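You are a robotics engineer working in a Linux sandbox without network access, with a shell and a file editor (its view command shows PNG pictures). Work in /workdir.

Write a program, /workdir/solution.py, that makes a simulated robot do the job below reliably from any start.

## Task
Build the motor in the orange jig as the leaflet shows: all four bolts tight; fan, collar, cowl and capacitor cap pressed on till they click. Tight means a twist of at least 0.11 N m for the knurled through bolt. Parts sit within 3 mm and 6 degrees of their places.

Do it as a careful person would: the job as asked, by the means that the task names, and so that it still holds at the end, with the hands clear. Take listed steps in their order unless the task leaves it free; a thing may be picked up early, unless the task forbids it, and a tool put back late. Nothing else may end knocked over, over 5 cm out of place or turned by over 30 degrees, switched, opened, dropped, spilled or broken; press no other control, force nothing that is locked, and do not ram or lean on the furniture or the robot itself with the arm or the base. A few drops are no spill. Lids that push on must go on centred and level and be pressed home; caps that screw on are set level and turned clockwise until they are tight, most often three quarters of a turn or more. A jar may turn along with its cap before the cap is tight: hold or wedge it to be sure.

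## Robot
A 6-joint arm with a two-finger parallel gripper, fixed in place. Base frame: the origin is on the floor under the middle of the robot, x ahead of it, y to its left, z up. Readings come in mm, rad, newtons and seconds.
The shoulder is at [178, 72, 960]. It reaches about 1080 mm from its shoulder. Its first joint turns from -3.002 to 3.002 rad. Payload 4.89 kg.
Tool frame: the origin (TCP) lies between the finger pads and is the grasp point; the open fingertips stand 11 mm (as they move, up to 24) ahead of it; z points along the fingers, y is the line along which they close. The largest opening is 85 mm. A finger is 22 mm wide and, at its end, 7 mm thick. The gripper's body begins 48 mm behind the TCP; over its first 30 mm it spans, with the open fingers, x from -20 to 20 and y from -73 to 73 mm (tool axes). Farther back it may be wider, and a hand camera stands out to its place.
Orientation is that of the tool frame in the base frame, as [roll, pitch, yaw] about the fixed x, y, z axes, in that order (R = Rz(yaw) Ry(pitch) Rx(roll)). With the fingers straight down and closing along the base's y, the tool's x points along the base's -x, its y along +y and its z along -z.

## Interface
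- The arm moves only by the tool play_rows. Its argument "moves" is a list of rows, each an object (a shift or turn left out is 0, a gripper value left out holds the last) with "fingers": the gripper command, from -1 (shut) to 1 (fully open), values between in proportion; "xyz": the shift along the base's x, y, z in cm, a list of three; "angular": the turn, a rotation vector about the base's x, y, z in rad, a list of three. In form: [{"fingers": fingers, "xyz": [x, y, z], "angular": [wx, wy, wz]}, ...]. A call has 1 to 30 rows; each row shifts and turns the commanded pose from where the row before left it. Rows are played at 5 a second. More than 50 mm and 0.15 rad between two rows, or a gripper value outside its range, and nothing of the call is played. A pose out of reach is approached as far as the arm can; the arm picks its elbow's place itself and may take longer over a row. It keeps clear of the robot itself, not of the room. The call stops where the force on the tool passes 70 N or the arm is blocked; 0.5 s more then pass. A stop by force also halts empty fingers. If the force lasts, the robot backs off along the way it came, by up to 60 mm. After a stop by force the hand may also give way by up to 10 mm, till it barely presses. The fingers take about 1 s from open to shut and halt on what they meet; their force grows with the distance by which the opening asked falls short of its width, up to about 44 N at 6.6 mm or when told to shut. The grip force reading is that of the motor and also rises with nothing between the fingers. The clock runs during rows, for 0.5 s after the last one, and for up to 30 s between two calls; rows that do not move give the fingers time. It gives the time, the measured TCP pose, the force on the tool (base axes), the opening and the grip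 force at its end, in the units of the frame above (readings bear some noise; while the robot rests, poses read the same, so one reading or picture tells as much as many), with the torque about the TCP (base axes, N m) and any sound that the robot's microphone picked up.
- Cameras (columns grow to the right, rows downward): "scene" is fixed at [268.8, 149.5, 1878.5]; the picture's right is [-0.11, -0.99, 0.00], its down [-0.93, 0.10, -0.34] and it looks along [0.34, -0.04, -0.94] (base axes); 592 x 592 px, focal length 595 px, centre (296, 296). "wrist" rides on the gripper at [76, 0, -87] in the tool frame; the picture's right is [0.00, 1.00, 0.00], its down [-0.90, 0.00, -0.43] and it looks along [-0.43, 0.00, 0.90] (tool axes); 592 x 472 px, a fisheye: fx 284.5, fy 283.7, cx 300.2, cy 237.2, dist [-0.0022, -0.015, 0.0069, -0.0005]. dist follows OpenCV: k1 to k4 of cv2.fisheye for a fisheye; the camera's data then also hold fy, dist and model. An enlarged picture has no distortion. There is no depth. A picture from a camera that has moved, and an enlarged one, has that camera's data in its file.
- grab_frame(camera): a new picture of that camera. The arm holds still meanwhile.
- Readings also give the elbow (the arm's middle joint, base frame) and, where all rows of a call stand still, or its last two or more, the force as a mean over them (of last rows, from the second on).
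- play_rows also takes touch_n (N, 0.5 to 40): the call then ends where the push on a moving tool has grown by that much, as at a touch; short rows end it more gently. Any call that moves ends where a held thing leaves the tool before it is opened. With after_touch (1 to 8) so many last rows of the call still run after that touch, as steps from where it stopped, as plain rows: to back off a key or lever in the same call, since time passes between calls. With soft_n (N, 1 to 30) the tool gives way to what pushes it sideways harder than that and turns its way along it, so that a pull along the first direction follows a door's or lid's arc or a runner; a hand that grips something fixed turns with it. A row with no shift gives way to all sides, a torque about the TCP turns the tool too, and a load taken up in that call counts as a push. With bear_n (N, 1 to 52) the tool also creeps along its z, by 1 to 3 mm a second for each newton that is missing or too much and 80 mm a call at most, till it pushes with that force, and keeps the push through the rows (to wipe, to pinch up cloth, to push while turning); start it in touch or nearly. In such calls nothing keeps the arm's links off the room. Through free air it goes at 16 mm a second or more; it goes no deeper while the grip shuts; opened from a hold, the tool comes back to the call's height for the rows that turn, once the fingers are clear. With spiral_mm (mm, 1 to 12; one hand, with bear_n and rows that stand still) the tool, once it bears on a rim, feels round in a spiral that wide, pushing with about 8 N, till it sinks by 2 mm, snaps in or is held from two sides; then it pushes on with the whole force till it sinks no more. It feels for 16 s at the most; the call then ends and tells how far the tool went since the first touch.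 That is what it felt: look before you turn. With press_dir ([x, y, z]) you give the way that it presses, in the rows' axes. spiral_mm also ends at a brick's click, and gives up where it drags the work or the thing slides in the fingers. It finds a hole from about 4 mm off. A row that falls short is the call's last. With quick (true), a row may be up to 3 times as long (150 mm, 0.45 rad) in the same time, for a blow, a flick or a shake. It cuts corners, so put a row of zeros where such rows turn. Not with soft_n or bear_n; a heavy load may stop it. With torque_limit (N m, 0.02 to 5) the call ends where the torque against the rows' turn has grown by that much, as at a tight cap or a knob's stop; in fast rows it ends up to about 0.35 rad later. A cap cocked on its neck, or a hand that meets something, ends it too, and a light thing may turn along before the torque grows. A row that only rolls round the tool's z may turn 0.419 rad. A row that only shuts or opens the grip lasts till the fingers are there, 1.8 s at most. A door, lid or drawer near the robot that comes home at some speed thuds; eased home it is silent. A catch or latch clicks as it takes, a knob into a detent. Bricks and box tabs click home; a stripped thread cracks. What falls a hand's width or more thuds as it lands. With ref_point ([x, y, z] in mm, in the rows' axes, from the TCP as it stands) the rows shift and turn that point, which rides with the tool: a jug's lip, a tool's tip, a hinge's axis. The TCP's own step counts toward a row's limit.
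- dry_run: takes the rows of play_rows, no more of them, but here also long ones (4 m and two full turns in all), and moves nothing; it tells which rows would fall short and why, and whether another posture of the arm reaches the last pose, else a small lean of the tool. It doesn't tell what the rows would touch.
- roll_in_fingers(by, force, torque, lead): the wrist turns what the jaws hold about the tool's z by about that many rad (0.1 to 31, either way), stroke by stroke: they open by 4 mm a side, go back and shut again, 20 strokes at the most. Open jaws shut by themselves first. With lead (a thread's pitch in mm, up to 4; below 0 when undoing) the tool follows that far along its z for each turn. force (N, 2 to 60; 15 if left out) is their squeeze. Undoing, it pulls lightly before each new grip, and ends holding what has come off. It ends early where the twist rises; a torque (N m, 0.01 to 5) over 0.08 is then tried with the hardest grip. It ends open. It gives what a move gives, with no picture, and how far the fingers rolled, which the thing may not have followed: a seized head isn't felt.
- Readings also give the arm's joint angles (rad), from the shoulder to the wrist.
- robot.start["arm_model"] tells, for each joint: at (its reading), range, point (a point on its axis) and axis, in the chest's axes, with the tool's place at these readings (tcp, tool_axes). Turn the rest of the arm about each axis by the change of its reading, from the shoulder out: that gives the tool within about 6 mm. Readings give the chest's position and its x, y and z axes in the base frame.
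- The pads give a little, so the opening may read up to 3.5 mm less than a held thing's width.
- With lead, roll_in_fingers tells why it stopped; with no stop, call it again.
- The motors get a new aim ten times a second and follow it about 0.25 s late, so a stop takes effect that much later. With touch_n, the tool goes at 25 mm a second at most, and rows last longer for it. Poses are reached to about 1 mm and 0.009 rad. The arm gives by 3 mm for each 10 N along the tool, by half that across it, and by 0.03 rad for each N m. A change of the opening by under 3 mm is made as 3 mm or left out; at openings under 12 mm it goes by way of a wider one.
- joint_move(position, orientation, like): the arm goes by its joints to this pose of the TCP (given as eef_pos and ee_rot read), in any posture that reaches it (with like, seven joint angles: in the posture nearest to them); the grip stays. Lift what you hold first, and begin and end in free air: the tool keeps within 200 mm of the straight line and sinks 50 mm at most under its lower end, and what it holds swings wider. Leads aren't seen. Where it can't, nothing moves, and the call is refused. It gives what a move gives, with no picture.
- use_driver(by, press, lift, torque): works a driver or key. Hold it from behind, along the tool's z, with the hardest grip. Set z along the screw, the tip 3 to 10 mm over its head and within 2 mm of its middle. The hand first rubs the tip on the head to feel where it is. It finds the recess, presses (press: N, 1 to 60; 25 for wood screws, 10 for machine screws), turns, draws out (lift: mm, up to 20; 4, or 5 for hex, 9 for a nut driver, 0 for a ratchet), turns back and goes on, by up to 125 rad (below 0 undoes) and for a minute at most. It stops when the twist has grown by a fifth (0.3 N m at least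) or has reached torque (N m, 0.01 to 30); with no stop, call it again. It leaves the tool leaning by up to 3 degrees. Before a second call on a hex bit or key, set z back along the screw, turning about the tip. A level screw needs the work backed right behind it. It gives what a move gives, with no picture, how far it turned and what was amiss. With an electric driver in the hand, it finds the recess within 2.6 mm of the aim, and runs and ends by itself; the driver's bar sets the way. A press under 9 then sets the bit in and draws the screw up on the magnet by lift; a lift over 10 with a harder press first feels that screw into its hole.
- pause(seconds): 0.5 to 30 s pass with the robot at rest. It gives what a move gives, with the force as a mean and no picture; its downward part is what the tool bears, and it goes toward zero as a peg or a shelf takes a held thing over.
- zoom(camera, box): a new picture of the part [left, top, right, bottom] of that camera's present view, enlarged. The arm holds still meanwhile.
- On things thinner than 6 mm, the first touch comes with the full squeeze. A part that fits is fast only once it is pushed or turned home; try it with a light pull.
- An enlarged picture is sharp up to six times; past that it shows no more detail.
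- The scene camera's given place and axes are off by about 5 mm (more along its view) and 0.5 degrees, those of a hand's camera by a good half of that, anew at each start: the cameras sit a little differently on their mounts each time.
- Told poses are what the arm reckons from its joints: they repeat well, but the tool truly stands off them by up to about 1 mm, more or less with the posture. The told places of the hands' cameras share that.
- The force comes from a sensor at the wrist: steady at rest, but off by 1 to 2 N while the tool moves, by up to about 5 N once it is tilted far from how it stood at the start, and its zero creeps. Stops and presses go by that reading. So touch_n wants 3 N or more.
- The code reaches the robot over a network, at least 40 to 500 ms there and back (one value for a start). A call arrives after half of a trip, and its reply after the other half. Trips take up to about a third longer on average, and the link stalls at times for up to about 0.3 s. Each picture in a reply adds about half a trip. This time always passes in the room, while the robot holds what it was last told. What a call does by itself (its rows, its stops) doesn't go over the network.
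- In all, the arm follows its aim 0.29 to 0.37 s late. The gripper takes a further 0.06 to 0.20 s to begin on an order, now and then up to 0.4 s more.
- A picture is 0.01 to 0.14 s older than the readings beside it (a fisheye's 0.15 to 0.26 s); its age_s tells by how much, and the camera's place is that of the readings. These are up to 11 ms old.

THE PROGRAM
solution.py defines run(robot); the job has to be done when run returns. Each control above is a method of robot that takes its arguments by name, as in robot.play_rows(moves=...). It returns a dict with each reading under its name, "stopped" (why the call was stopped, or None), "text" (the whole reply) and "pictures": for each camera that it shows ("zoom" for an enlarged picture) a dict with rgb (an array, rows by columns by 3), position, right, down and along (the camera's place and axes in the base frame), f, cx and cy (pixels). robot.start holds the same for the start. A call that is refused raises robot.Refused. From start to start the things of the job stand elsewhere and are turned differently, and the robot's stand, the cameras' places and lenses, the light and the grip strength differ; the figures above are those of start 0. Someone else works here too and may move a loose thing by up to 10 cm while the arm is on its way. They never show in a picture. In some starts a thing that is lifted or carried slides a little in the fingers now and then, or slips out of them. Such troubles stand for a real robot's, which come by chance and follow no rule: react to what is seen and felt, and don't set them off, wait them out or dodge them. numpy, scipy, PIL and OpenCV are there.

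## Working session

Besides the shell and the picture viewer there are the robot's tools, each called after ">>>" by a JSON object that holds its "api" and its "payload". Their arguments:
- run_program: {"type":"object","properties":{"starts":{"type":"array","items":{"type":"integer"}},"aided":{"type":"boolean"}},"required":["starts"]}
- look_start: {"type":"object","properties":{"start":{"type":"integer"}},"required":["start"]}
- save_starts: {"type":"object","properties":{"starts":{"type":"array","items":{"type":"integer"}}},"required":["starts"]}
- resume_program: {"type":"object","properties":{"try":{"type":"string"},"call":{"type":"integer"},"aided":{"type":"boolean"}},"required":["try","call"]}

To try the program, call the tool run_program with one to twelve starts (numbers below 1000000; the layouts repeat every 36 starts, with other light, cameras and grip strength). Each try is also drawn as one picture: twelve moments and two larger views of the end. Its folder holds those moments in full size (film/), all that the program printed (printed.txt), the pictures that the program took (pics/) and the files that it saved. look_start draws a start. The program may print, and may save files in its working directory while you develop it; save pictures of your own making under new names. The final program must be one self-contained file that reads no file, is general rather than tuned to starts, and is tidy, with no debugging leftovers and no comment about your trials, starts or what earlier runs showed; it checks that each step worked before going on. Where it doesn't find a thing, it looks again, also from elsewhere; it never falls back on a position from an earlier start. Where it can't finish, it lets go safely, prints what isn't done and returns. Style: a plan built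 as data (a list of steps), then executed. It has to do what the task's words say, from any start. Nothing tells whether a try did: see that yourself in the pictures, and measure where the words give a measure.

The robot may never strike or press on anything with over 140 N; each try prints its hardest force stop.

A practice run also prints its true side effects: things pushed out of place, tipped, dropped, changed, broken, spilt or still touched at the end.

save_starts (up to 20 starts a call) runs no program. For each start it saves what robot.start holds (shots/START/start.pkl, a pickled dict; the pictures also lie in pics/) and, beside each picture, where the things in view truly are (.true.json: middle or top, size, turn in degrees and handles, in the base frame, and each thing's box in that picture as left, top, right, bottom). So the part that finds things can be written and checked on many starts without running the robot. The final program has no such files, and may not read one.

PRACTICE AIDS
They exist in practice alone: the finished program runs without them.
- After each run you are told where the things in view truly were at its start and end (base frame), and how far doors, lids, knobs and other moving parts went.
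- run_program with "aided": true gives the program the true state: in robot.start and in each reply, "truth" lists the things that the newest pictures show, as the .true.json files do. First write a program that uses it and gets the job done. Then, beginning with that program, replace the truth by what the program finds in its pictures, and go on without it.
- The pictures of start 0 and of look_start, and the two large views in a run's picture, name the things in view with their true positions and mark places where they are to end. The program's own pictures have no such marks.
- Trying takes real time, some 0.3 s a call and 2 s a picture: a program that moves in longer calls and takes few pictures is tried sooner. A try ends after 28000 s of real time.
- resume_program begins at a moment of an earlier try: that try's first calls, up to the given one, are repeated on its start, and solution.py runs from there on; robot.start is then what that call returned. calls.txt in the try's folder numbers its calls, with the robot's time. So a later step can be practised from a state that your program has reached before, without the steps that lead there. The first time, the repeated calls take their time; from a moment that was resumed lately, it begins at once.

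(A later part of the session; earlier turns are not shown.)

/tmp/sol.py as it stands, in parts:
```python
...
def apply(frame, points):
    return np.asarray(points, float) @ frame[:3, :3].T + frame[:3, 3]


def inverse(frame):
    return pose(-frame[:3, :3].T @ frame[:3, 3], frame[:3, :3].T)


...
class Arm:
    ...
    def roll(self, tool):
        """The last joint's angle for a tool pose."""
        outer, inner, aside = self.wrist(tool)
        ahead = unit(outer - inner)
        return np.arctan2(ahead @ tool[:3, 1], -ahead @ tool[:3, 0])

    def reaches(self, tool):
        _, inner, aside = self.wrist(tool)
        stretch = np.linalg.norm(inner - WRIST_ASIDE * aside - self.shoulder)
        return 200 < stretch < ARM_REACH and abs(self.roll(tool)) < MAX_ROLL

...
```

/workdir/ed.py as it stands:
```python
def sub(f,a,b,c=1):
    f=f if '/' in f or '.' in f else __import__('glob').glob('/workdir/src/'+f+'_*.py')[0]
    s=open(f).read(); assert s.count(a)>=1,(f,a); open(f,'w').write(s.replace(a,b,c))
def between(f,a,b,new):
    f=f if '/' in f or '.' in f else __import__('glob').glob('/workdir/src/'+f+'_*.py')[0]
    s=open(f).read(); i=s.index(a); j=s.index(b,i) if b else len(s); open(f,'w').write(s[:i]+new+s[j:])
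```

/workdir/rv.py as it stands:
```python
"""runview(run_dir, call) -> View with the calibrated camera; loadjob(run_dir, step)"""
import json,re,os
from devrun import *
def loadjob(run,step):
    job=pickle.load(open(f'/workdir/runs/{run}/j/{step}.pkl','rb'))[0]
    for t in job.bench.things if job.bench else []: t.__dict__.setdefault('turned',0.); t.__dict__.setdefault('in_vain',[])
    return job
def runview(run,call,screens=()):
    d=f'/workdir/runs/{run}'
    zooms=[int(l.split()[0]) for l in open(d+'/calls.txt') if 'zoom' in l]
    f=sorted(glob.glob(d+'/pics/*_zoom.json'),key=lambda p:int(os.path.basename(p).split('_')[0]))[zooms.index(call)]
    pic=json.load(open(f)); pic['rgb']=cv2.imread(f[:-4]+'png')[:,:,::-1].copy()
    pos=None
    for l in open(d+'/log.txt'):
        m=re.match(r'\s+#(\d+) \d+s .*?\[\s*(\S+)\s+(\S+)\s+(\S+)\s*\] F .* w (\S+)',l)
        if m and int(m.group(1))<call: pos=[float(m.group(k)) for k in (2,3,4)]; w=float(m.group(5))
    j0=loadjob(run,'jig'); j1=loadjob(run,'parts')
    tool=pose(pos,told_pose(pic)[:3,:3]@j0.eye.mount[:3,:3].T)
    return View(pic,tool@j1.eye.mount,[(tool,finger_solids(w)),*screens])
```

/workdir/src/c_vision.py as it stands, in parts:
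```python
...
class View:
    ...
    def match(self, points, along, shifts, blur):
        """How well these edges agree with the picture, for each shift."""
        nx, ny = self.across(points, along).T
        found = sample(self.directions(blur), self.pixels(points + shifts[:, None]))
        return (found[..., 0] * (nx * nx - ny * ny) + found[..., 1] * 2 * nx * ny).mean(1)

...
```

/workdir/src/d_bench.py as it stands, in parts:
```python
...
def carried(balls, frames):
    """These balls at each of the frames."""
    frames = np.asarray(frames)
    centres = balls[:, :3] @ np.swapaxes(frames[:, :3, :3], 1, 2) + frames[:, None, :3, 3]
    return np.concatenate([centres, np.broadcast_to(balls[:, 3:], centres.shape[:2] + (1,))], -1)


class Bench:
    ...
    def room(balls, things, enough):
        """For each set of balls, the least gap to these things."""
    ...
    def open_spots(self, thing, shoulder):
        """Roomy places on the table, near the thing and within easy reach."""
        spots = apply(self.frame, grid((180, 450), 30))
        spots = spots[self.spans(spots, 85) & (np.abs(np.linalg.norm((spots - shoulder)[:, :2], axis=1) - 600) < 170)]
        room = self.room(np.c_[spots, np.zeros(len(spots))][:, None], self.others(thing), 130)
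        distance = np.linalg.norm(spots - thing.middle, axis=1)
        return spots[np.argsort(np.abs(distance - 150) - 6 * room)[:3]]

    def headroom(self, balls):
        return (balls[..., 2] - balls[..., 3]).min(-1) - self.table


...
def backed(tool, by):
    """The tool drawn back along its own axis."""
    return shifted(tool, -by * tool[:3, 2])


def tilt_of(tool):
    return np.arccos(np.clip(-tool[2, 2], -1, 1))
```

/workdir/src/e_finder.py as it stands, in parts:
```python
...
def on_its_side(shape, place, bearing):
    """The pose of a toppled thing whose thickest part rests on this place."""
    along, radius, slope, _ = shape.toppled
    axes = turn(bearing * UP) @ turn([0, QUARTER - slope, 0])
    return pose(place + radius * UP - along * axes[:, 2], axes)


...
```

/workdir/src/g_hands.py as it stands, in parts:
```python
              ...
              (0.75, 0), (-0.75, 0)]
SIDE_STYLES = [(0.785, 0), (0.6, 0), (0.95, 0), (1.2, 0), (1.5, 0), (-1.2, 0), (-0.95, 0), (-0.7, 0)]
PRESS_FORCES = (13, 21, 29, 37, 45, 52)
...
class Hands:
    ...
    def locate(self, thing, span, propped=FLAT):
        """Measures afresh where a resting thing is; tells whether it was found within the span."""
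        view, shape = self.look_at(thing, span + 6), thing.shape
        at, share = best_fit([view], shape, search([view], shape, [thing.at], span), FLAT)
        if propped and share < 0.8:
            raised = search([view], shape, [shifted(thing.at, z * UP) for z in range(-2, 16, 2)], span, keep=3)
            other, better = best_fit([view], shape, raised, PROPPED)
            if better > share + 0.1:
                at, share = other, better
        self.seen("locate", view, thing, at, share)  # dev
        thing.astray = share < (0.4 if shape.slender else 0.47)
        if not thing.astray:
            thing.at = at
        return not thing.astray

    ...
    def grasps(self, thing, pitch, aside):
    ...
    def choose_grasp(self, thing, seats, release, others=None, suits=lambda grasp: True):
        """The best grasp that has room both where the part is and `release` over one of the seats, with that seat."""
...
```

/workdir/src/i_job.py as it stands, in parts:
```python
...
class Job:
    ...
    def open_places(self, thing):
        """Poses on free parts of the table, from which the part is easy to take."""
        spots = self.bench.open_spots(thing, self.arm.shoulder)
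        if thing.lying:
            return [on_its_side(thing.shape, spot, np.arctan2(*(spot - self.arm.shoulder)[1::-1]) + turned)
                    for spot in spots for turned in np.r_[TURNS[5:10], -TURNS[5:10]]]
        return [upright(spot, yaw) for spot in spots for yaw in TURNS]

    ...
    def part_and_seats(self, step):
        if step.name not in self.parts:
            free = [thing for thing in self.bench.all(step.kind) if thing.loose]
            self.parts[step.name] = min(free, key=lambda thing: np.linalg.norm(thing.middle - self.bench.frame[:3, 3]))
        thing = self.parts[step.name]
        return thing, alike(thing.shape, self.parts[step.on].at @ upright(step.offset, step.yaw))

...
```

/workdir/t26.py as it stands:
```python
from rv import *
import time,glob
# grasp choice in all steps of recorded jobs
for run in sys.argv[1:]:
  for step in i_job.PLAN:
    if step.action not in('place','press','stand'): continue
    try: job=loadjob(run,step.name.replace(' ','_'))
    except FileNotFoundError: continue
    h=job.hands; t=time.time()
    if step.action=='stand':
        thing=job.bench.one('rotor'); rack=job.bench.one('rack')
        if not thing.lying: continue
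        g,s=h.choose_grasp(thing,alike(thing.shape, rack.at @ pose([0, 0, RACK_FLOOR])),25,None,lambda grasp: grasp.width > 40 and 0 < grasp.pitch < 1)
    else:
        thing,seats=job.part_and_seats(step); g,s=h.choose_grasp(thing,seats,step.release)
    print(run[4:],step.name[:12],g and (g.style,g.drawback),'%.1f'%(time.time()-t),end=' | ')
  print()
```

```bash
cd /workdir && awk '/^== sleeve at/,0' runs/038_start4/log.txt | grep -v '^      #\|hold-loose' | cut -c1-170 | awk '!s[$0]++' | head -60
```

```text
== sleeve at call 198, clock 340.6, real 583, cpu 89
   grasp sleeve 0 0 16
   #200 locate sleeve: moved [ 1.17 -0.07  0.42] [ 0. -0. -0.] share 0.93 at [834.5 382.    0.4] ERR [-0.6  1.   0.4] tilt 0
   #206 hold sleeve: moved [-0.16  0.46 -0.52] [ 0.1  0.1 -0. ] share 0.82 at [834.2 381.9  13.5] ERR [-0.8  0.9 -0.5] tilt 0
   ** dropped on purpose at [624.06 563.07  28.97]
!! sleeve: a part slipped out of the fingers
   #214 scan sleeve: moved [-0.12 -0.31  0.03] [0. 0. 0.] share 0.93 at [673.4 563.2   0. ] ERR [-0.6  0.2  0. ] tilt 0
   #216 locate sleeve: moved [-0.03  0.26 -0.01] [0. 0. 0.] share 0.95 at [673.3 563.4   0. ] ERR [-0.7  0.4 -0. ] tilt 0
   #218 locate sleeve: moved [ 0.28 -0.22  0.02] [-0.1  0.   0. ] share 0.90 at [673.6 563.2   0. ] ERR [-0.4  0.2  0. ] tilt 0
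   #222 hold sleeve: moved [-0.05  0.39  0.08] [-0.4  0.1 -0. ] share 0.94 at [673.4 563.7  13.9] ERR [-0.6  0.8 -1.1] tilt 0
   ** dropped on purpose at [516.31 529.5  180.91]
   #229 locate sleeve: moved [-3.23  1.42 16.22] [-2.4  2.6  0. ] share 0.49 at [490.9 525.3 111.2] ERR [-91.7 -52.3 112.2] tilt 90
   #231 locate sleeve: moved [-9.67 -4.58  0.03] [ 0.  0. -0.] share 0.33 at [481.2 520.7 111.2] ERR [-101.4  -56.9  112.2] tilt 90
!! sleeve: the sleeve is not where it was
   #234 locate sleeve: moved [5.7  6.04 2.49] [  6.6 -11.1   0. ] share 0.36 at [499.8 529.9  97.5] ERR [-85.  -49.2  98.2] tilt 90
   #237 scan sleeve: moved [ 1.65 -0.69 -0.5 ] [ 0.7  0.3 -4.8] share 0.89 at [587.3 586.2   7.5] ERR [-1.3  0.6 -1.1] tilt 90
   #243 size sleeve: moved [ 0.22 -0.37  0.51] [-0.7 -0.3 -0.2] share 0.79 at [587.5 585.8   8. ] ERR [-1.2  0.2 -0.5] tilt 90
!! sleeve: there is no room to take the sleeve
   #247 scan sleeve: moved [-0.77  0.52 -0.  ] [ 0.  -0.  -1.9] share 0.84 at [576.1 570.6   8. ] ERR [-1.3  0.3 -0.5] tilt 90
   #253 size sleeve: moved [ 0.08  0.19 -0.01] [-0.   0.  -0.1] share 0.50 at [576.1 570.8   8. ] ERR [-1.2  0.4 -0.5] tilt 90
   grasp sleeve 1.2 0.0 16
   #255 locate sleeve: moved [-0.09 -0.47  0.  ] [ 0.  -0.  -0.3] share 0.64 at [576.  570.4   8. ] ERR [-1.2 -0.1 -0.5] tilt 90
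   #257 locate sleeve: moved [0.12 0.05 0.01] [ 0.  -0.   0.5] share 0.78 at [576.2 570.4   8. ] ERR [-1.2  0.  -0.5] tilt 90
   #261 hold sleeve: moved [-0.46  0.12 -0.09] [0.1 0.  0.2] share 0.97 at [575.2 570.7  22. ] ERR [-1.1  0.3 -0.5] tilt 90
   ** dropped on purpose at [550.05 556.94 129.27]
   #269 scan sleeve: moved [ 2.27 -2.17 -0.4 ] [ 1.6  1.8 -5.9] share 0.85 at [599.1 606.    7.6] ERR [-0.2 -0.1 -0.9] tilt 90
   #275 size sleeve: moved [-0.21 -0.04  0.41] [-1.7 -1.7 -0.1] share 0.60 at [598.9 606.    8. ] ERR [-0.4 -0.1 -0.5] tilt 90
   #279 scan sleeve: moved [ 2.04 -1.92 -0.  ] [ 0.  -0.  -3.6] share 0.87 at [586.3 592.    8. ] ERR [-0.4  0.1 -0.5] tilt 90
   #285 size sleeve: moved [12.55 13.87 -0.01] [  -0.    -0.  -179.8] share 0.56 at [598.8 605.8   8. ] ERR [-0.5 -0.3 -0.5] tilt 90
   #289 scan sleeve: moved [ 2.19 -2.24  0.  ] [ 0.  -0.  -4.6] share 0.76 at [586.1 591.6   8. ] ERR [-0.7 -0.3 -0.5] tilt 90
   #290 scan sleeve: moved [1.46 3.22 0.03] [-0. -0. -0.] share 0.46 at [592.7 599.5   0. ] ERR [-0.3  0.5  1. ] tilt 90
   #291 scan sleeve: moved [-15.91   9.37  29.91] [ 7.6 -7.3 -0.6] share 0.39 at [670.6 461.8  89.9] ERR [  84.2 -130.7   83.1] tilt 90
   #297 size sleeve: moved [13.03 14.61  0.01] [  0.    0.  179.5] share 0.35 at [599.1 606.2   8. ] ERR [-0.2  0.1 -0.5] tilt 90
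   #300 scan sleeve: moved [-2.2   2.23 -2.11] [-1.3  0.5  7. ] share 0.78 at [598.3 606.6   5.9] ERR [-1.   0.4 -2.4] tilt 90
   #301 scan sleeve: moved [-0.75  2.28 12.48] [-4.5  7.6 -0.5] share 0.43 at [592.1 597.4  12.5] ERR [ 0.3 -0.9 13.3] tilt 90
   #302 scan sleeve: moved [-12.51  10.19  23.2 ] [ 3.8 -3.5  3. ] share 0.57 at [701.7 440.3  71.2] ERR [ 115.4 -152.    63.5] tilt 90
   #308 size sleeve: moved [ 0.56 -0.63  2.11] [ 1.3 -0.5 -0.6] share 0.46 at [598.8 605.9   8. ] ERR [-0.5 -0.1 -0.5] tilt 90
   #312 scan sleeve: moved [ 1.58 -1.56  0.04] [ 0.5  0.3 -4.7] share 0.80 at [586.4 591.7   8. ] ERR [-0.3 -0.1 -0.5] tilt 90
   #313 scan sleeve: moved [-1.29 -5.46  5.  ] [-1.   2.6  0. ] share 0.46 at [588.1 593.8   5. ] ERR [-4.5 -5.1  6. ] tilt 90
   #314 scan sleeve: moved [ 2.46  5.38 11.49] [ 22.1 -22.4   0.1] share 0.49 at [594.8 601.2  11.5] ERR [-1.8 -1.2 11.1] tilt 90
   #320 size sleeve: moved [12.45 14.5  -0.02] [  -0.4    0.7 -180. ] share 0.57 at [598.9 606.2   8. ] ERR [-0.4  0.1 -0.5] tilt 90
   #324 scan sleeve: moved [12.68 15.4  -3.44] [  -0.3   -3.1 -174.2] share 0.76 at [599.6 606.4   4.6] ERR [ 0.4  0.2 -3.7] tilt 90
   #325 scan sleeve: moved [-2.44 -0.83 -0.05] [0. 0. 0.] share 0.53 at [589.6 594.8  -0.1] ERR [-3.4 -4.2  0.9] tilt 90
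   #326 scan sleeve: moved [-3.11 -1.98 10.16] [-3.7 -3.4 -0. ] share 0.47 at [588.5 593.7  10.2] ERR [-5.  -4.7 11.1] tilt 90
   #332 size sleeve: moved [-0.57 -0.3   3.44] [ 2.  -0.1 -0.6] share 0.57 at [599.  606.1   8. ] ERR [-0.3 -0.  -0.5] tilt 90
!! Not done: sleeve, rear bearing, washer, rear shield, capacitor, capacitor cap, hands clear
```

```bash
cd /workdir && cat > t25.py <<'E'
from rv import *
job=loadjob('038_start4','sleeve'); h=job.hands; b=job.bench; arm=job.arm
step=[s for s in i_job.PLAN if s.name=='sleeve'][0]
thing,seats=job.part_and_seats(step)
print(apply(inverse(b.frame),[[592.6,599,740]]), (inverse(b.frame)@b.one('leaflet').at)[:3,3])
for d in (np.arctan2(13.87,12.55),np.arctan2(13.87,12.55)+np.pi):
  thing.at=on_its_side(thing.shape,np.r_[592.6,599,b.table],d); thing.socket=0
  others=b.others(thing)
  def info(g,at):
    tool=at@g.hand
    if tilt_of(tool)>1.2 or abs(tool[2,1])>.1: return None
    balls=carried(g.balls,[backed(tool,k) for k in (0,15,40,80,115)])
    gaps=[b.room(balls,[o],6).min() for o in others]
    return '%d:%s%.1f%s/%.1f roll %.1f'%(np.degrees(tilt_of(tool)),'' if arm.reaches(tool) else 'X',min(gaps),others[np.argmin(gaps)].kind[:3] if min(gaps)<6 else '',b.headroom(balls).min(),arm.roll(tool))
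  for style in SIDE_STYLES:
    gs=h.grasps(thing,*style)
    print(style,' '.join(filter(None,[info(g,thing.at) for g in gs])))
  g,s=h.choose_grasp(thing,job.open_places(thing),1.0); print(g and g.style)
  print(b.open_spots(thing,arm.shoulder))
E
python3 t25.py; grep -n "aside\|no room" runs/038_start4/log.txt | head
```

```text
[[122.8  -16.15   0.51]] [245. -20.   0.]
(0.785, 0) 45:X-49.9lea/2.0 roll -0.1
(0.6, 0) 55:X-97.5lea/2.0 roll -0.1
(0.95, 0) 35:X6.0/2.0 roll -0.1
(1.2, 0) 21:6.0/2.0 roll -0.1
(1.5, 0) 4:1.3sta/2.0 roll -0.1
(-1.2, 0) 21:X6.0/2.0 roll 3.0
(-0.95, 0) 35:X-14.6lea/2.0 roll 3.0
(-0.7, 0) 49:X-74.1lea/2.0 roll 3.1
(1.2, 12, 0.0)
[[282.11 524.03 739.47]
 [324.78 693.67 739.5 ]
 [303.41 587.64 739.48]]
(0.785, 0) 45:X-44.8sta/2.0 roll 3.0
(0.6, 0) 55:X-56.7sta/2.0 roll 3.0
(0.95, 0) 35:X-32.3sta/2.0 roll 3.0
(1.2, 0) 21:X-12.0sta/2.0 roll 3.0
(1.5, 0) 4:X6.0/2.0 roll 3.0
(-1.2, 0) 21:-36.3sta/2.0 roll -0.2
(-0.95, 0) 35:-48.0sta/2.0 roll -0.2
(-0.7, 0) 49:-45.5sta/2.0 roll -0.1
None
[[282.11 524.03 739.47]
 [324.78 693.67 739.5 ]
 [303.41 587.64 739.48]]
151:   aside rotor -1.2 9.6
295:!! sleeve: there is no room to take the sleeve
329:!! sleeve: there is no room to take the sleeve
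339:!! sleeve: there is no room to take the sleeve
361:!! sleeve: there is no room to take the sleeve
373:!! sleeve: there is no room to take the sleeve
385:!! sleeve: there is no room to take the sleeve
```

```bash
cd /workdir && f(){ grep -v '^      #\|hold-loose' | cut -c1-175 | awk '!s[$0]++'; }; awk '/^== bolt 2 at/,/^== bolt 3 at/' runs/038_start74/log.txt | f; echo; awk '/^== bolt 2 at/,/^== bolt 3 at/' runs/038_start84/log.txt | f; echo;  awk '/^== stator at/,/^== rotor/' runs/038_start81/log.txt | f; echo; awk '/^== washer at/,0' runs/038_start14/log.txt | f | head -14
```

```text
== bolt 2 at call 254, clock 473.2, real 717, cpu 66
   grasp bolt 0 0 14.8
   #256 locate bolt: moved [ 0.24 -0.11  0.04] [-0. -0. -0.] share 0.83 at [663.1 411.6   4.3] ERR [ 0.1 -0.4  0.9] tilt 0
   #261 hold bolt: moved [ 0.39  0.05 -0.04] [ 0.  -0.1 -0. ] share 0.84 at [663.7 410.9  54.3] ERR [-0.5 -0.1  1. ] tilt 0
   ** moved black fan collar [502. 646. 744.] (call 261) -> [519. 669. 745.] call 262
!! bolt 2: a part slipped out of the fingers
   ** moved black fan collar [519. 669. 745.] (call 262) -> [525. 675. 744.] call 263
   #268 scan bolt: moved [ 0.58  0.68 -2.32] [2.2 1.6 1.9] share 0.83 at [571.4 594.7   0.1] ERR [-0.7 -0.2  0.3] tilt 86
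   #274 size bolt: moved [-0.44 -0.93  2.32] [-2.1 -1.6 -1.3] share 0.42 at [571.  593.8   2.4] ERR [-0.5 -0.3  0.4] tilt 86
   aside collar -0.25 17
   #276 locate collar: moved [3.46 6.48 0.  ] [0. 0. 0.] share 0.00 at [504.9 652.3  -0.1] ERR [-20.1 -22.7   0.6] tilt 0
!! bolt 2: the collar is not where it was
   #280 scan collar: moved [ 0.56 -0.08 -0.11] [0. 0. 0.] share 0.89 at [524.7 674.8  -0.1] ERR [-0.3 -0.2  0.5] tilt 0
   aside collar 0 17
   #282 locate collar: moved [-0.09  0.21 -0.25] [-0.  0.  0.] share 0.86 at [524.6 675.   -0.4] ERR [-0.4  0.   0.3] tilt 0
   #284 locate collar: moved [ 0.2   0.24 -0.25] [-0.  0.  0.] share 0.78 at [524.8 675.3  -0.6] ERR [-0.2  0.3  0. ] tilt 0
   #288 hold collar: moved [0.04 0.25 0.2 ] [ 0.  0. -0.] share 0.95 at [524.5 675.6  13.8] ERR [-0.5  0.6 -0.6] tilt 0
   #290 hold collar: moved [ 0.01 -0.   -0.05] [ 0.  0. -0.] share 0.91 at [318.  714.   14.2] ERR [ 0.1 -0.  -0.1] tilt 0
   lowered -0.59 [-0.01  0.4 ] [-0.6 -0.5  4. ]
   #296 locate collar: moved [ 0.04  0.28 -0.25] [-0.  0.  0.] share 0.89 at [317.9 714.5  -0.2] ERR [-0.1  0.5  0.4] tilt 0
   grasp bolt 0.78 0.0 14.8
   #298 locate bolt: moved [-0.31  0.17 -0.  ] [0.  0.  0.6] share 0.67 at [570.7 593.9   2.4] ERR [-0.1 -0.4  0.4] tilt 86
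   #300 locate bolt: moved [ 0.19 -0.05 -0.  ] [0.  0.  0.2] share 0.60 at [570.9 593.9   2.4] ERR [-0.1 -0.6  0.4] tilt 86
   #304 hold bolt: moved [ 0.    0.07 -0.07] [-0.1  0.2  0.3] share 0.51 at [570.9 593.8  16.2] ERR [-0.2  0.2  0.2] tilt 86
   #306 hold bolt: moved [0.31 0.2  0.02] [ 0.1 -0.   0. ] share 0.57 at [424.  571.  133.6] ERR [-0.1  0.1  0.3] tilt 0
   #306 mark rear shield: moved [ 0.29 -0.37  0.09] [ 0.1 -0.  -0.1] share 0.29 at [424.4 523.5 110.1] ERR [0.4 0.5 0.2] tilt 0
   lowered 5.53 [ 0.08 -0.25] [0.7 0.9 0.8]
   #311 locate bolt: moved [-0.08 -0.1   0.45] [ 0. -0. -0.] share 0.37 at [423.7 570.5  41.3] ERR [-0.3  0.5 -0.1] tilt 0
!! bolt 2: the bolt is not on its seat
   #314 locate bolt: moved [ 0.12 -0.33  0.05] [ 0. -0. -0.] share 0.73 at [423.9 570.2  40.9] ERR [-0.1  0.2 -0.5] tilt 0
== bolt 3 at call 314, clock 626.2, real 921, cpu 114

== bolt 2 at call 294, clock 587.3, real 796, cpu 81
   grasp bolt 0 0 14.8
   #296 locate bolt: moved [ 0.05 -0.02  0.07] [ 0.  0. -0.] share 0.85 at [769.2 376.5   4.2] ERR [0.2 0.5 1. ] tilt 0
   #301 hold bolt: moved [-0.38 -0.72 -0.03] [-0.4  0.1 -0. ] share 0.82 at [769.2 376.5  53.9] ERR [0.2 0.7 0.6] tilt 0
!! bolt 2: a part slipped out of the fingers
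   #307 locate bolt: moved [-3.73  2.11 -0.03] [-0.  0. -0.] share 0.22 at [526.5 537.4  40.8] ERR [-50.5  49.4  -0.5] tilt 0
   #310 scan bolt: moved [-0.82 -0.38 -4.56] [ 1.9  2.3 -0.5] share 0.73 at [580.3 548.8  -2.1] ERR [-0.7  0.  -1.6] tilt 86
   #311 scan bolt: moved [0.04 0.05 0.  ] [ 0.  -0.   0.3] share 0.33 at [526.8 547.6 120.4] ERR [-82.2  25.9  35.5] tilt 0
   #312 scan bolt: moved [0. 0. 0.] [0. 0. 0.] share -0.15 at [226.2 359.8   2.4] ERR [-307.9 -110.2  -82.5] tilt 0
   #318 size bolt: moved [-0.15 -0.67  4.54] [-1.9 -2.3 -0.4] share 0.53 at [580.1 548.2   2.4] ERR [-0.8 -0.3  0.5] tilt 86
   grasp bolt 0.78 0.0 14.8
   #320 locate bolt: moved [0.1 0.7 0. ] [-0. -0. -0.] share 0.67 at [580.2 548.9   2.4] ERR [-0.7  0.4  0.5] tilt 86
   #322 locate bolt: moved [ 0.3  -0.42  0.  ] [-0.  -0.  -0.1] share 0.58 at [580.5 548.4   2.4] ERR [-0.4  0.1  0.5] tilt 86
   #326 hold bolt: moved [-0.22 -0.35  0.02] [ 0.1 -0.1 -0.2] share 0.71 at [580.7 548.3  16.3] ERR [-0.3 -0.1  0.3] tilt 86
   #328 hold bolt: moved [ 0.03 -0.42 -0.  ] [-0.2 -0.   0.1] share 0.66 at [530.3 535.2 133.6] ERR [-0.8  0.4  0.4] tilt 0
   #328 mark rear shield: moved [-0.06 -0.37 -0.01] [ 0.  -0.  -0.1] share 0.93 at [530.  488.3 110. ] ERR [-0.   0.3  0.2] tilt 0
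   lowered 5.43 [0.42 0.1 ] [0.5 0.1 0.9]
   #333 locate bolt: moved [-3.66  0.01  1.09] [ 0.2  0.9 -0. ] share 0.76 at [526.6 535.3  41.9] ERR [-3.7  0.2  0.6] tilt 0
   askew [-3.66  0.01  1.09] 0.02
!! bolt 2: the bolt does not sit right
   #336 locate bolt: moved [ 2.22 -0.42  0.02] [-0. -0.  0.] share 0.69 at [528.8 534.9  41.9] ERR [-1.5 -0.2  0.7] tilt 0
   #341 hold bolt: moved [ 0.49 -0.53 -0.11] [-0.  -0.4 -0. ] share 0.63 at [529.  534.5 133.5] ERR [-0.5 -0.6  1.3] tilt 1
   #343 hold bolt: moved [ 0.13  0.   -0.07] [ 0.  -0.2  0. ] share 0.74 at [530.8 535.4 132.9] ERR [-0.6  0.2  1.7] tilt 0
   #343 mark rear shield: moved [ 0.03 -0.92 -0.03] [-0.   0.   0.2] share 0.89 at [530.1 487.7 110. ] ERR [ 0.1 -0.3  0.2] tilt 0
   lowered 1.78 [-0.91 -0.89] [-0.4  1.   0.4]
   #349 locate bolt: moved [-0.16 -1.17  0.23] [-0.  0. -0.] share 0.68 at [530.1 534.1  41. ] ERR [ 0.1  0.1 -0.2] tilt 0
== bolt 3 at call 349, clock 725.2, real 995, cpu 113

== stator at call 119, clock 218.0, real 432, cpu 65
   grasp stator 0 0 84
   #121 locate stator: moved [0.17 0.06 0.02] [-0.  0.  0.] share 0.95 at [ 636.4 -376.3   -0.1] ERR [ 0.2 -0.8  0.4] tilt 0
   #123 locate stator: moved [ 1.09 -2.42  0.03] [-0.  -0.  -0.1] share 0.26 at [ 637.5 -378.7   -0.1] ERR [-87.7  -0.2   0.4] tilt 0
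!! stator: the stator is not where it was
   #127 scan stator: moved [-0.17 -0.1  -0.08] [ 0.   0.1 -0.1] share 0.80 at [ 725.1 -379.4   -0.1] ERR [  0.6 -17.1   0.4] tilt 0
   #128 scan stator: moved [ 0.23 -0.71 -0.02] [-0.   0.   0.3] share 0.33 at [ 664.4 -337.     0. ] ERR [-58.4  27.7   0.5] tilt 0
   #129 scan stator: moved [-44.1  -21.49  37.16] [-26.5  27.   -1.3] share 0.34 at [ 879.7 -275.2   37.2] ERR [161.8 120.9  25.1] tilt 0
   #135 size stator: moved [0.27 0.02 0.12] [ 0. -0. 90.] share 0.92 at [ 725.4 -379.3    0.1] ERR [ 0.1 -0.8  0.5] tilt 0
   #137 locate stator: moved [ 0.18  0.21 -0.05] [-0.  0. -0.] share 0.90 at [ 725.5 -379.1    0. ] ERR [ 0.3 -0.6  0.5] tilt 0
   #139 locate stator: moved [-0.26  0.21  0.04] [0. 0. 0.] share 0.98 at [ 725.3 -378.9    0. ] ERR [ 0.1 -0.4  0.5] tilt 0
   #145 hold stator: moved [ 0.08  0.1  -0.06] [0.  0.  0.1] share 0.99 at [ 724.8 -378.4   13.8] ERR [0.6 0.2 1.3] tilt 0
!! stator: a part slipped out of the fingers
   #152 scan stator: moved [-0.1  -0.05 -0.01] [0.  0.  0.2] share 0.95 at [ 596.8 -452.6   -0. ] ERR [-0.4 -0.8  0.4] tilt 0
   #158 size stator: moved [0.05 0.   0.18] [0.  0.  0.1] share 0.92 at [ 596.8 -452.6    0.1] ERR [-0.3 -0.8  0.6] tilt 0
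   #160 locate stator: moved [ 0.21 -0.27 -0.11] [ 0. -0.  0.] share 0.95 at [ 597.1 -452.8    0. ] ERR [-0.  -1.   0.5] tilt 0
   #162 locate stator: moved [-0.25 -0.06  0.06] [-0.  -0.  -0.1] share 0.95 at [ 596.8 -452.9    0.1] ERR [-0.3 -1.1  0.6] tilt 0
   #169 hold stator: moved [-0.16  0.59 -0.03] [-0.1  0.1  0.1] share 0.94 at [ 596.7 -452.4   13.4] ERR [ 0.6 -0.7  0.8] tilt 0
   #171 hold stator: moved [ 0.05 -0.02 -0.01] [ 0.  0. -0.] share 0.97 at [ 487.2 -530.6   64.6] ERR [-0.8 -0.8  0.2] tilt 0
   lowered 0.04 [ 0.54 -0.35] [ 0.6 -0.3 -7.6]
   #176 locate stator: moved [0.38 0.29 0.09] [ 0.  -0.1 -0.2] share 0.91 at [ 488.3 -530.    42.1] ERR [ 0.1 -1.1  0.6] tilt 0
== rotor upright in the rack at call 176, clock 354.0, real 588, cpu 96

== washer at call 265, clock 472.0, real 715, cpu 108
   grasp washer 0 0 24
   #267 locate washer: moved [ 0.12 -0.09  0.16] [ 0. -0. -0.] share 0.78 at [678.8 363.6  14.2] ERR [ 0.8 -0.4  0.7] tilt 0
   #269 locate washer: moved [-0.08  0.08 -0.14] [-0.  0.  0.] share 0.80 at [678.7 363.7  14. ] ERR [ 0.7 -0.3  0.6] tilt 0
   #273 hold washer: moved [ 0.12  0.11 -0.11] [-0.   0.1  0. ] share 0.71 at [678.6 363.7  27.6] ERR [ 0.6 -0.3  0.1] tilt 0
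   ** dropped on purpose at [553.87 497.53  56.23]
!! washer: a part slipped out of the fingers
   #281 scan washer: moved [ 0.57 -0.11 -0.74] [  2.  -17.2  -0.2] share 0.81 at [581.  450.5  -0.7] ERR [ 0.7  0.5 -0.3] tilt 0
   #287 size washer: moved [-0.37 -0.26  1.18] [-1.9 17.2 -0.4] share 0.77 at [580.6 450.2   0.4] ERR [0.6 0.2 1. ] tilt 0
   grasp washer 0.5 3.07 24
   #289 locate washer: moved [ 0.02  0.05 -0.14] [0. 0. 0.] share 0.72 at [580.7 450.3   0.3] ERR [0.7 0.3 0.8] tilt 0
   #291 locate washer: moved [-0.18 -0.17 -0.14] [-0.  0.  0.] share 0.73 at [580.5 450.1   0.2] ERR [0.5 0.1 0.7] tilt 0
   #299 hold washer: moved [ 0.26  0.01 -0.03] [-0.1  0.1  0.1] share 0.68 at [580.7 449.9  19.9] ERR [-0.3 -0.1  0.4] tilt 0
   ** dropped on purpose at [542.66 584.61 176.25]
```

```bash
cd /workdir && cat > t28.py <<'E'
import glob,re,collections,numpy as np
D=collections.defaultdict(list)
for f in glob.glob('runs/0[23][0-9]_start*/log.txt'):
    if int(f[5:8])<29: continue
    for l in open(f):
        m=re.match(r'\s+#(\d+) locate (.*?): moved \[(.*?)\] .* share (\S+) at \[(.*?)\] ERR \[(.*?)\]',l)
        if m:
            mv=np.array(m[3].split(),float); err=np.linalg.norm(np.array(m[6].split(),float)); sh=float(m[4])
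            D[m[2],abs(mv[2])>1.2,err<4].append(sh)
for k in sorted(D):
    v=np.sort(D[k]); 
    print(k,len(v),(v[:7] if k[2] else v[::-1][:7]).tolist())
E
python3 t28.py
```

```text
('bearing', np.False_, np.False_) 2 [0.0, 0.0]
('bearing', np.False_, np.True_) 260 [0.73, 0.74, 0.74, 0.76, 0.78, 0.78, 0.81]
('bolt', np.False_, np.False_) 4 [0.66, 0.3, 0.22, 0.2]
('bolt', np.False_, np.True_) 299 [0.3, 0.36, 0.36, 0.37, 0.37, 0.38, 0.39]
('bolt', np.True_, np.True_) 4 [0.75, 0.81, 0.86, 0.86]
('capacitor', np.False_, np.False_) 1 [0.24]
('capacitor', np.False_, np.True_) 63 [0.69, 0.71, 0.73, 0.73, 0.76, 0.76, 0.77]
('collar', np.False_, np.False_) 2 [0.0, 0.0]
('collar', np.False_, np.True_) 55 [0.75, 0.76, 0.78, 0.78, 0.78, 0.8, 0.81]
('collar', np.True_, np.True_) 5 [0.84, 0.85, 0.86, 0.87, 0.9]
('cowl', np.False_, np.True_) 62 [0.39, 0.75, 0.77, 0.78, 0.8, 0.83, 0.83]
('cowl', np.True_, np.True_) 3 [0.94, 0.95, 0.96]
('fan', np.False_, np.False_) 5 [0.15, 0.13, 0.11, 0.09, 0.0]
('fan', np.False_, np.True_) 267 [0.62, 0.65, 0.65, 0.66, 0.66, 0.67, 0.67]
('fan', np.True_, np.False_) 2 [0.23, 0.2]
('front shield', np.False_, np.True_) 131 [0.7, 0.71, 0.74, 0.75, 0.76, 0.77, 0.77]
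('front shield', np.True_, np.False_) 1 [0.25]
('rear shield', np.False_, np.False_) 2 [0.07, 0.04]
('rear shield', np.False_, np.True_) 99 [0.61, 0.61, 0.64, 0.65, 0.66, 0.66, 0.67]
('rotor', np.False_, np.False_) 15 [0.59, 0.57, 0.5, 0.43, 0.23, 0.22, 0.19]
('rotor', np.False_, np.True_) 323 [0.38, 0.44, 0.47, 0.48, 0.48, 0.48, 0.49]
('rotor', np.True_, np.False_) 6 [0.61, 0.26, 0.24, 0.24, 0.21, 0.2]
('sleeve', np.False_, np.False_) 1 [0.33]
('sleeve', np.False_, np.True_) 141 [0.64, 0.65, 0.67, 0.67, 0.68, 0.69, 0.69]
('sleeve', np.True_, np.False_) 3 [0.49, 0.37, 0.36]
('stator', np.False_, np.False_) 10 [0.96, 0.95, 0.87, 0.84, 0.83, 0.83, 0.74]
('stator', np.False_, np.True_) 128 [0.69, 0.71, 0.74, 0.75, 0.85, 0.85, 0.86]
('washer', np.False_, np.False_) 10 [0.77, 0.74, 0.39, 0.36, 0.34, 0.32, 0.3]
('washer', np.False_, np.True_) 201 [0.4, 0.51, 0.55, 0.57, 0.59, 0.59, 0.59]
```

```bash
cd /workdir && cat > e42.py <<'E'
from ed import *
sub('g','SIDE_STYLES = [(0.785, 0), (0.6, 0), (0.95, 0), (1.2, 0), (1.5, 0), (-1.2, 0), (-0.95, 0), (-0.7, 0)]',
 'SIDE_STYLES = [(pitch, 0) for pitch in (0.785, 0.6, 0.95, 1.2, 1.5, -1.5, -1.2, -0.95, -0.7, 1.95, -1.95, 2.2, -2.2)]')
sub('g','''            if better > share + 0.1:
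                at, share = other, better
''','''            if better > max(share + 0.1, 0.62):
                at, share = other, better
''')
E
python3 e42.py; python3 t25.py | grep -v "^(0\|^ \["; echo '{}' > faults.json;  python3 t26.py 032_start13 029_start5 | tr '|' '\n' | grep "rotor\|cowl"; for r in 038_start76 038_start78 038_start85; do grep -h "aside\|grasp rotor" runs/$r/log.txt | tr '\n' ';'; echo; done
```

```text
[[122.8  -16.15   0.51]] [245. -20.   0.]
(1.2, 0) 21:6.0/2.0 roll -0.1
(1.5, 0) 4:1.3sta/2.0 roll -0.1
(-1.5, 0) 4:X6.0/2.0 roll 3.0
(-1.2, 0) 21:X6.0/2.0 roll 3.0
(-0.95, 0) 35:X-14.6lea/2.0 roll 3.0
(-0.7, 0) 49:X-74.1lea/2.0 roll 3.1
(1.95, 0) 21:-37.2sta/2.0 roll -0.2
(-1.95, 0) 21:X-9.0sta/2.0 roll 3.0
(2.2, 0) 36:-45.6sta/2.0 roll -0.1
(-2.2, 0) 36:X-27.9sta/2.0 roll 3.0
(1.2, 12, 0.0)
[[282.11 524.03 739.47]
(1.2, 0) 21:X-12.0sta/2.0 roll 3.0
(1.5, 0) 4:X6.0/2.0 roll 3.0
(-1.5, 0) 4:-7.6sta/2.0 roll -0.2
(-1.2, 0) 21:-36.3sta/2.0 roll -0.2
(-0.95, 0) 35:-48.0sta/2.0 roll -0.2
(-0.7, 0) 49:-45.5sta/2.0 roll -0.1
(1.95, 0) 21:X6.0/2.0 roll 3.0
(-1.95, 0) 21:6.0/2.0 roll -0.1
(2.2, 0) 36:X-10.8lea/2.0 roll 3.0
(-2.2, 0) 36:X6.0/2.0 roll -0.1
(-1.95, 12, 0.0)
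[[282.11 524.03 739.47]
 start13 rotor ((0, 133, 0), 0.0) 0.1 
 start13 cowl ((0.5, 40, 0), 0.0) 0.1 
 start5 rotor uprigh ((0.95, 70, 0.0), 0) 1.0 
 start5 rotor ((0, 133, 0), 0.0) 0.2 
 start5 cowl ((0, 40, 0), 0.0) 0.1 
   grasp rotor 0.6 0.0 40.6;   grasp rotor 0 0 7.8;
   grasp rotor 0.95 0.0 40.6;   grasp rotor 0 0 7.8;
   grasp rotor 0.95 0.0 40.6;   grasp rotor 0 0 7.8;
```

```bash
cd /workdir && cat > faults.json <<'E'
{"4": {"skip": ["bolt|fan|collar|cowl"], "drop": {"sleeve": [0.5, 0.7, 0.3], "washer": [-0.9, 0.3, 0.3], "capacitor": [0.5, 0.3, 0.7]}}, 
"14": {"skip": ["bolt"], "drop": {"washer": [0.3, 0.2], "collar":[0.7, 0.5], "capacitor": [0.65, 0.4, -0.9], "capacitor cap": [0.6, 0.4]}}}
E
cat solution.py
```

```text
import os,sys; os.environ['OPENBLAS_NUM_THREADS']='1'; sys.path.insert(0,'/workdir')
from devrun import run
```

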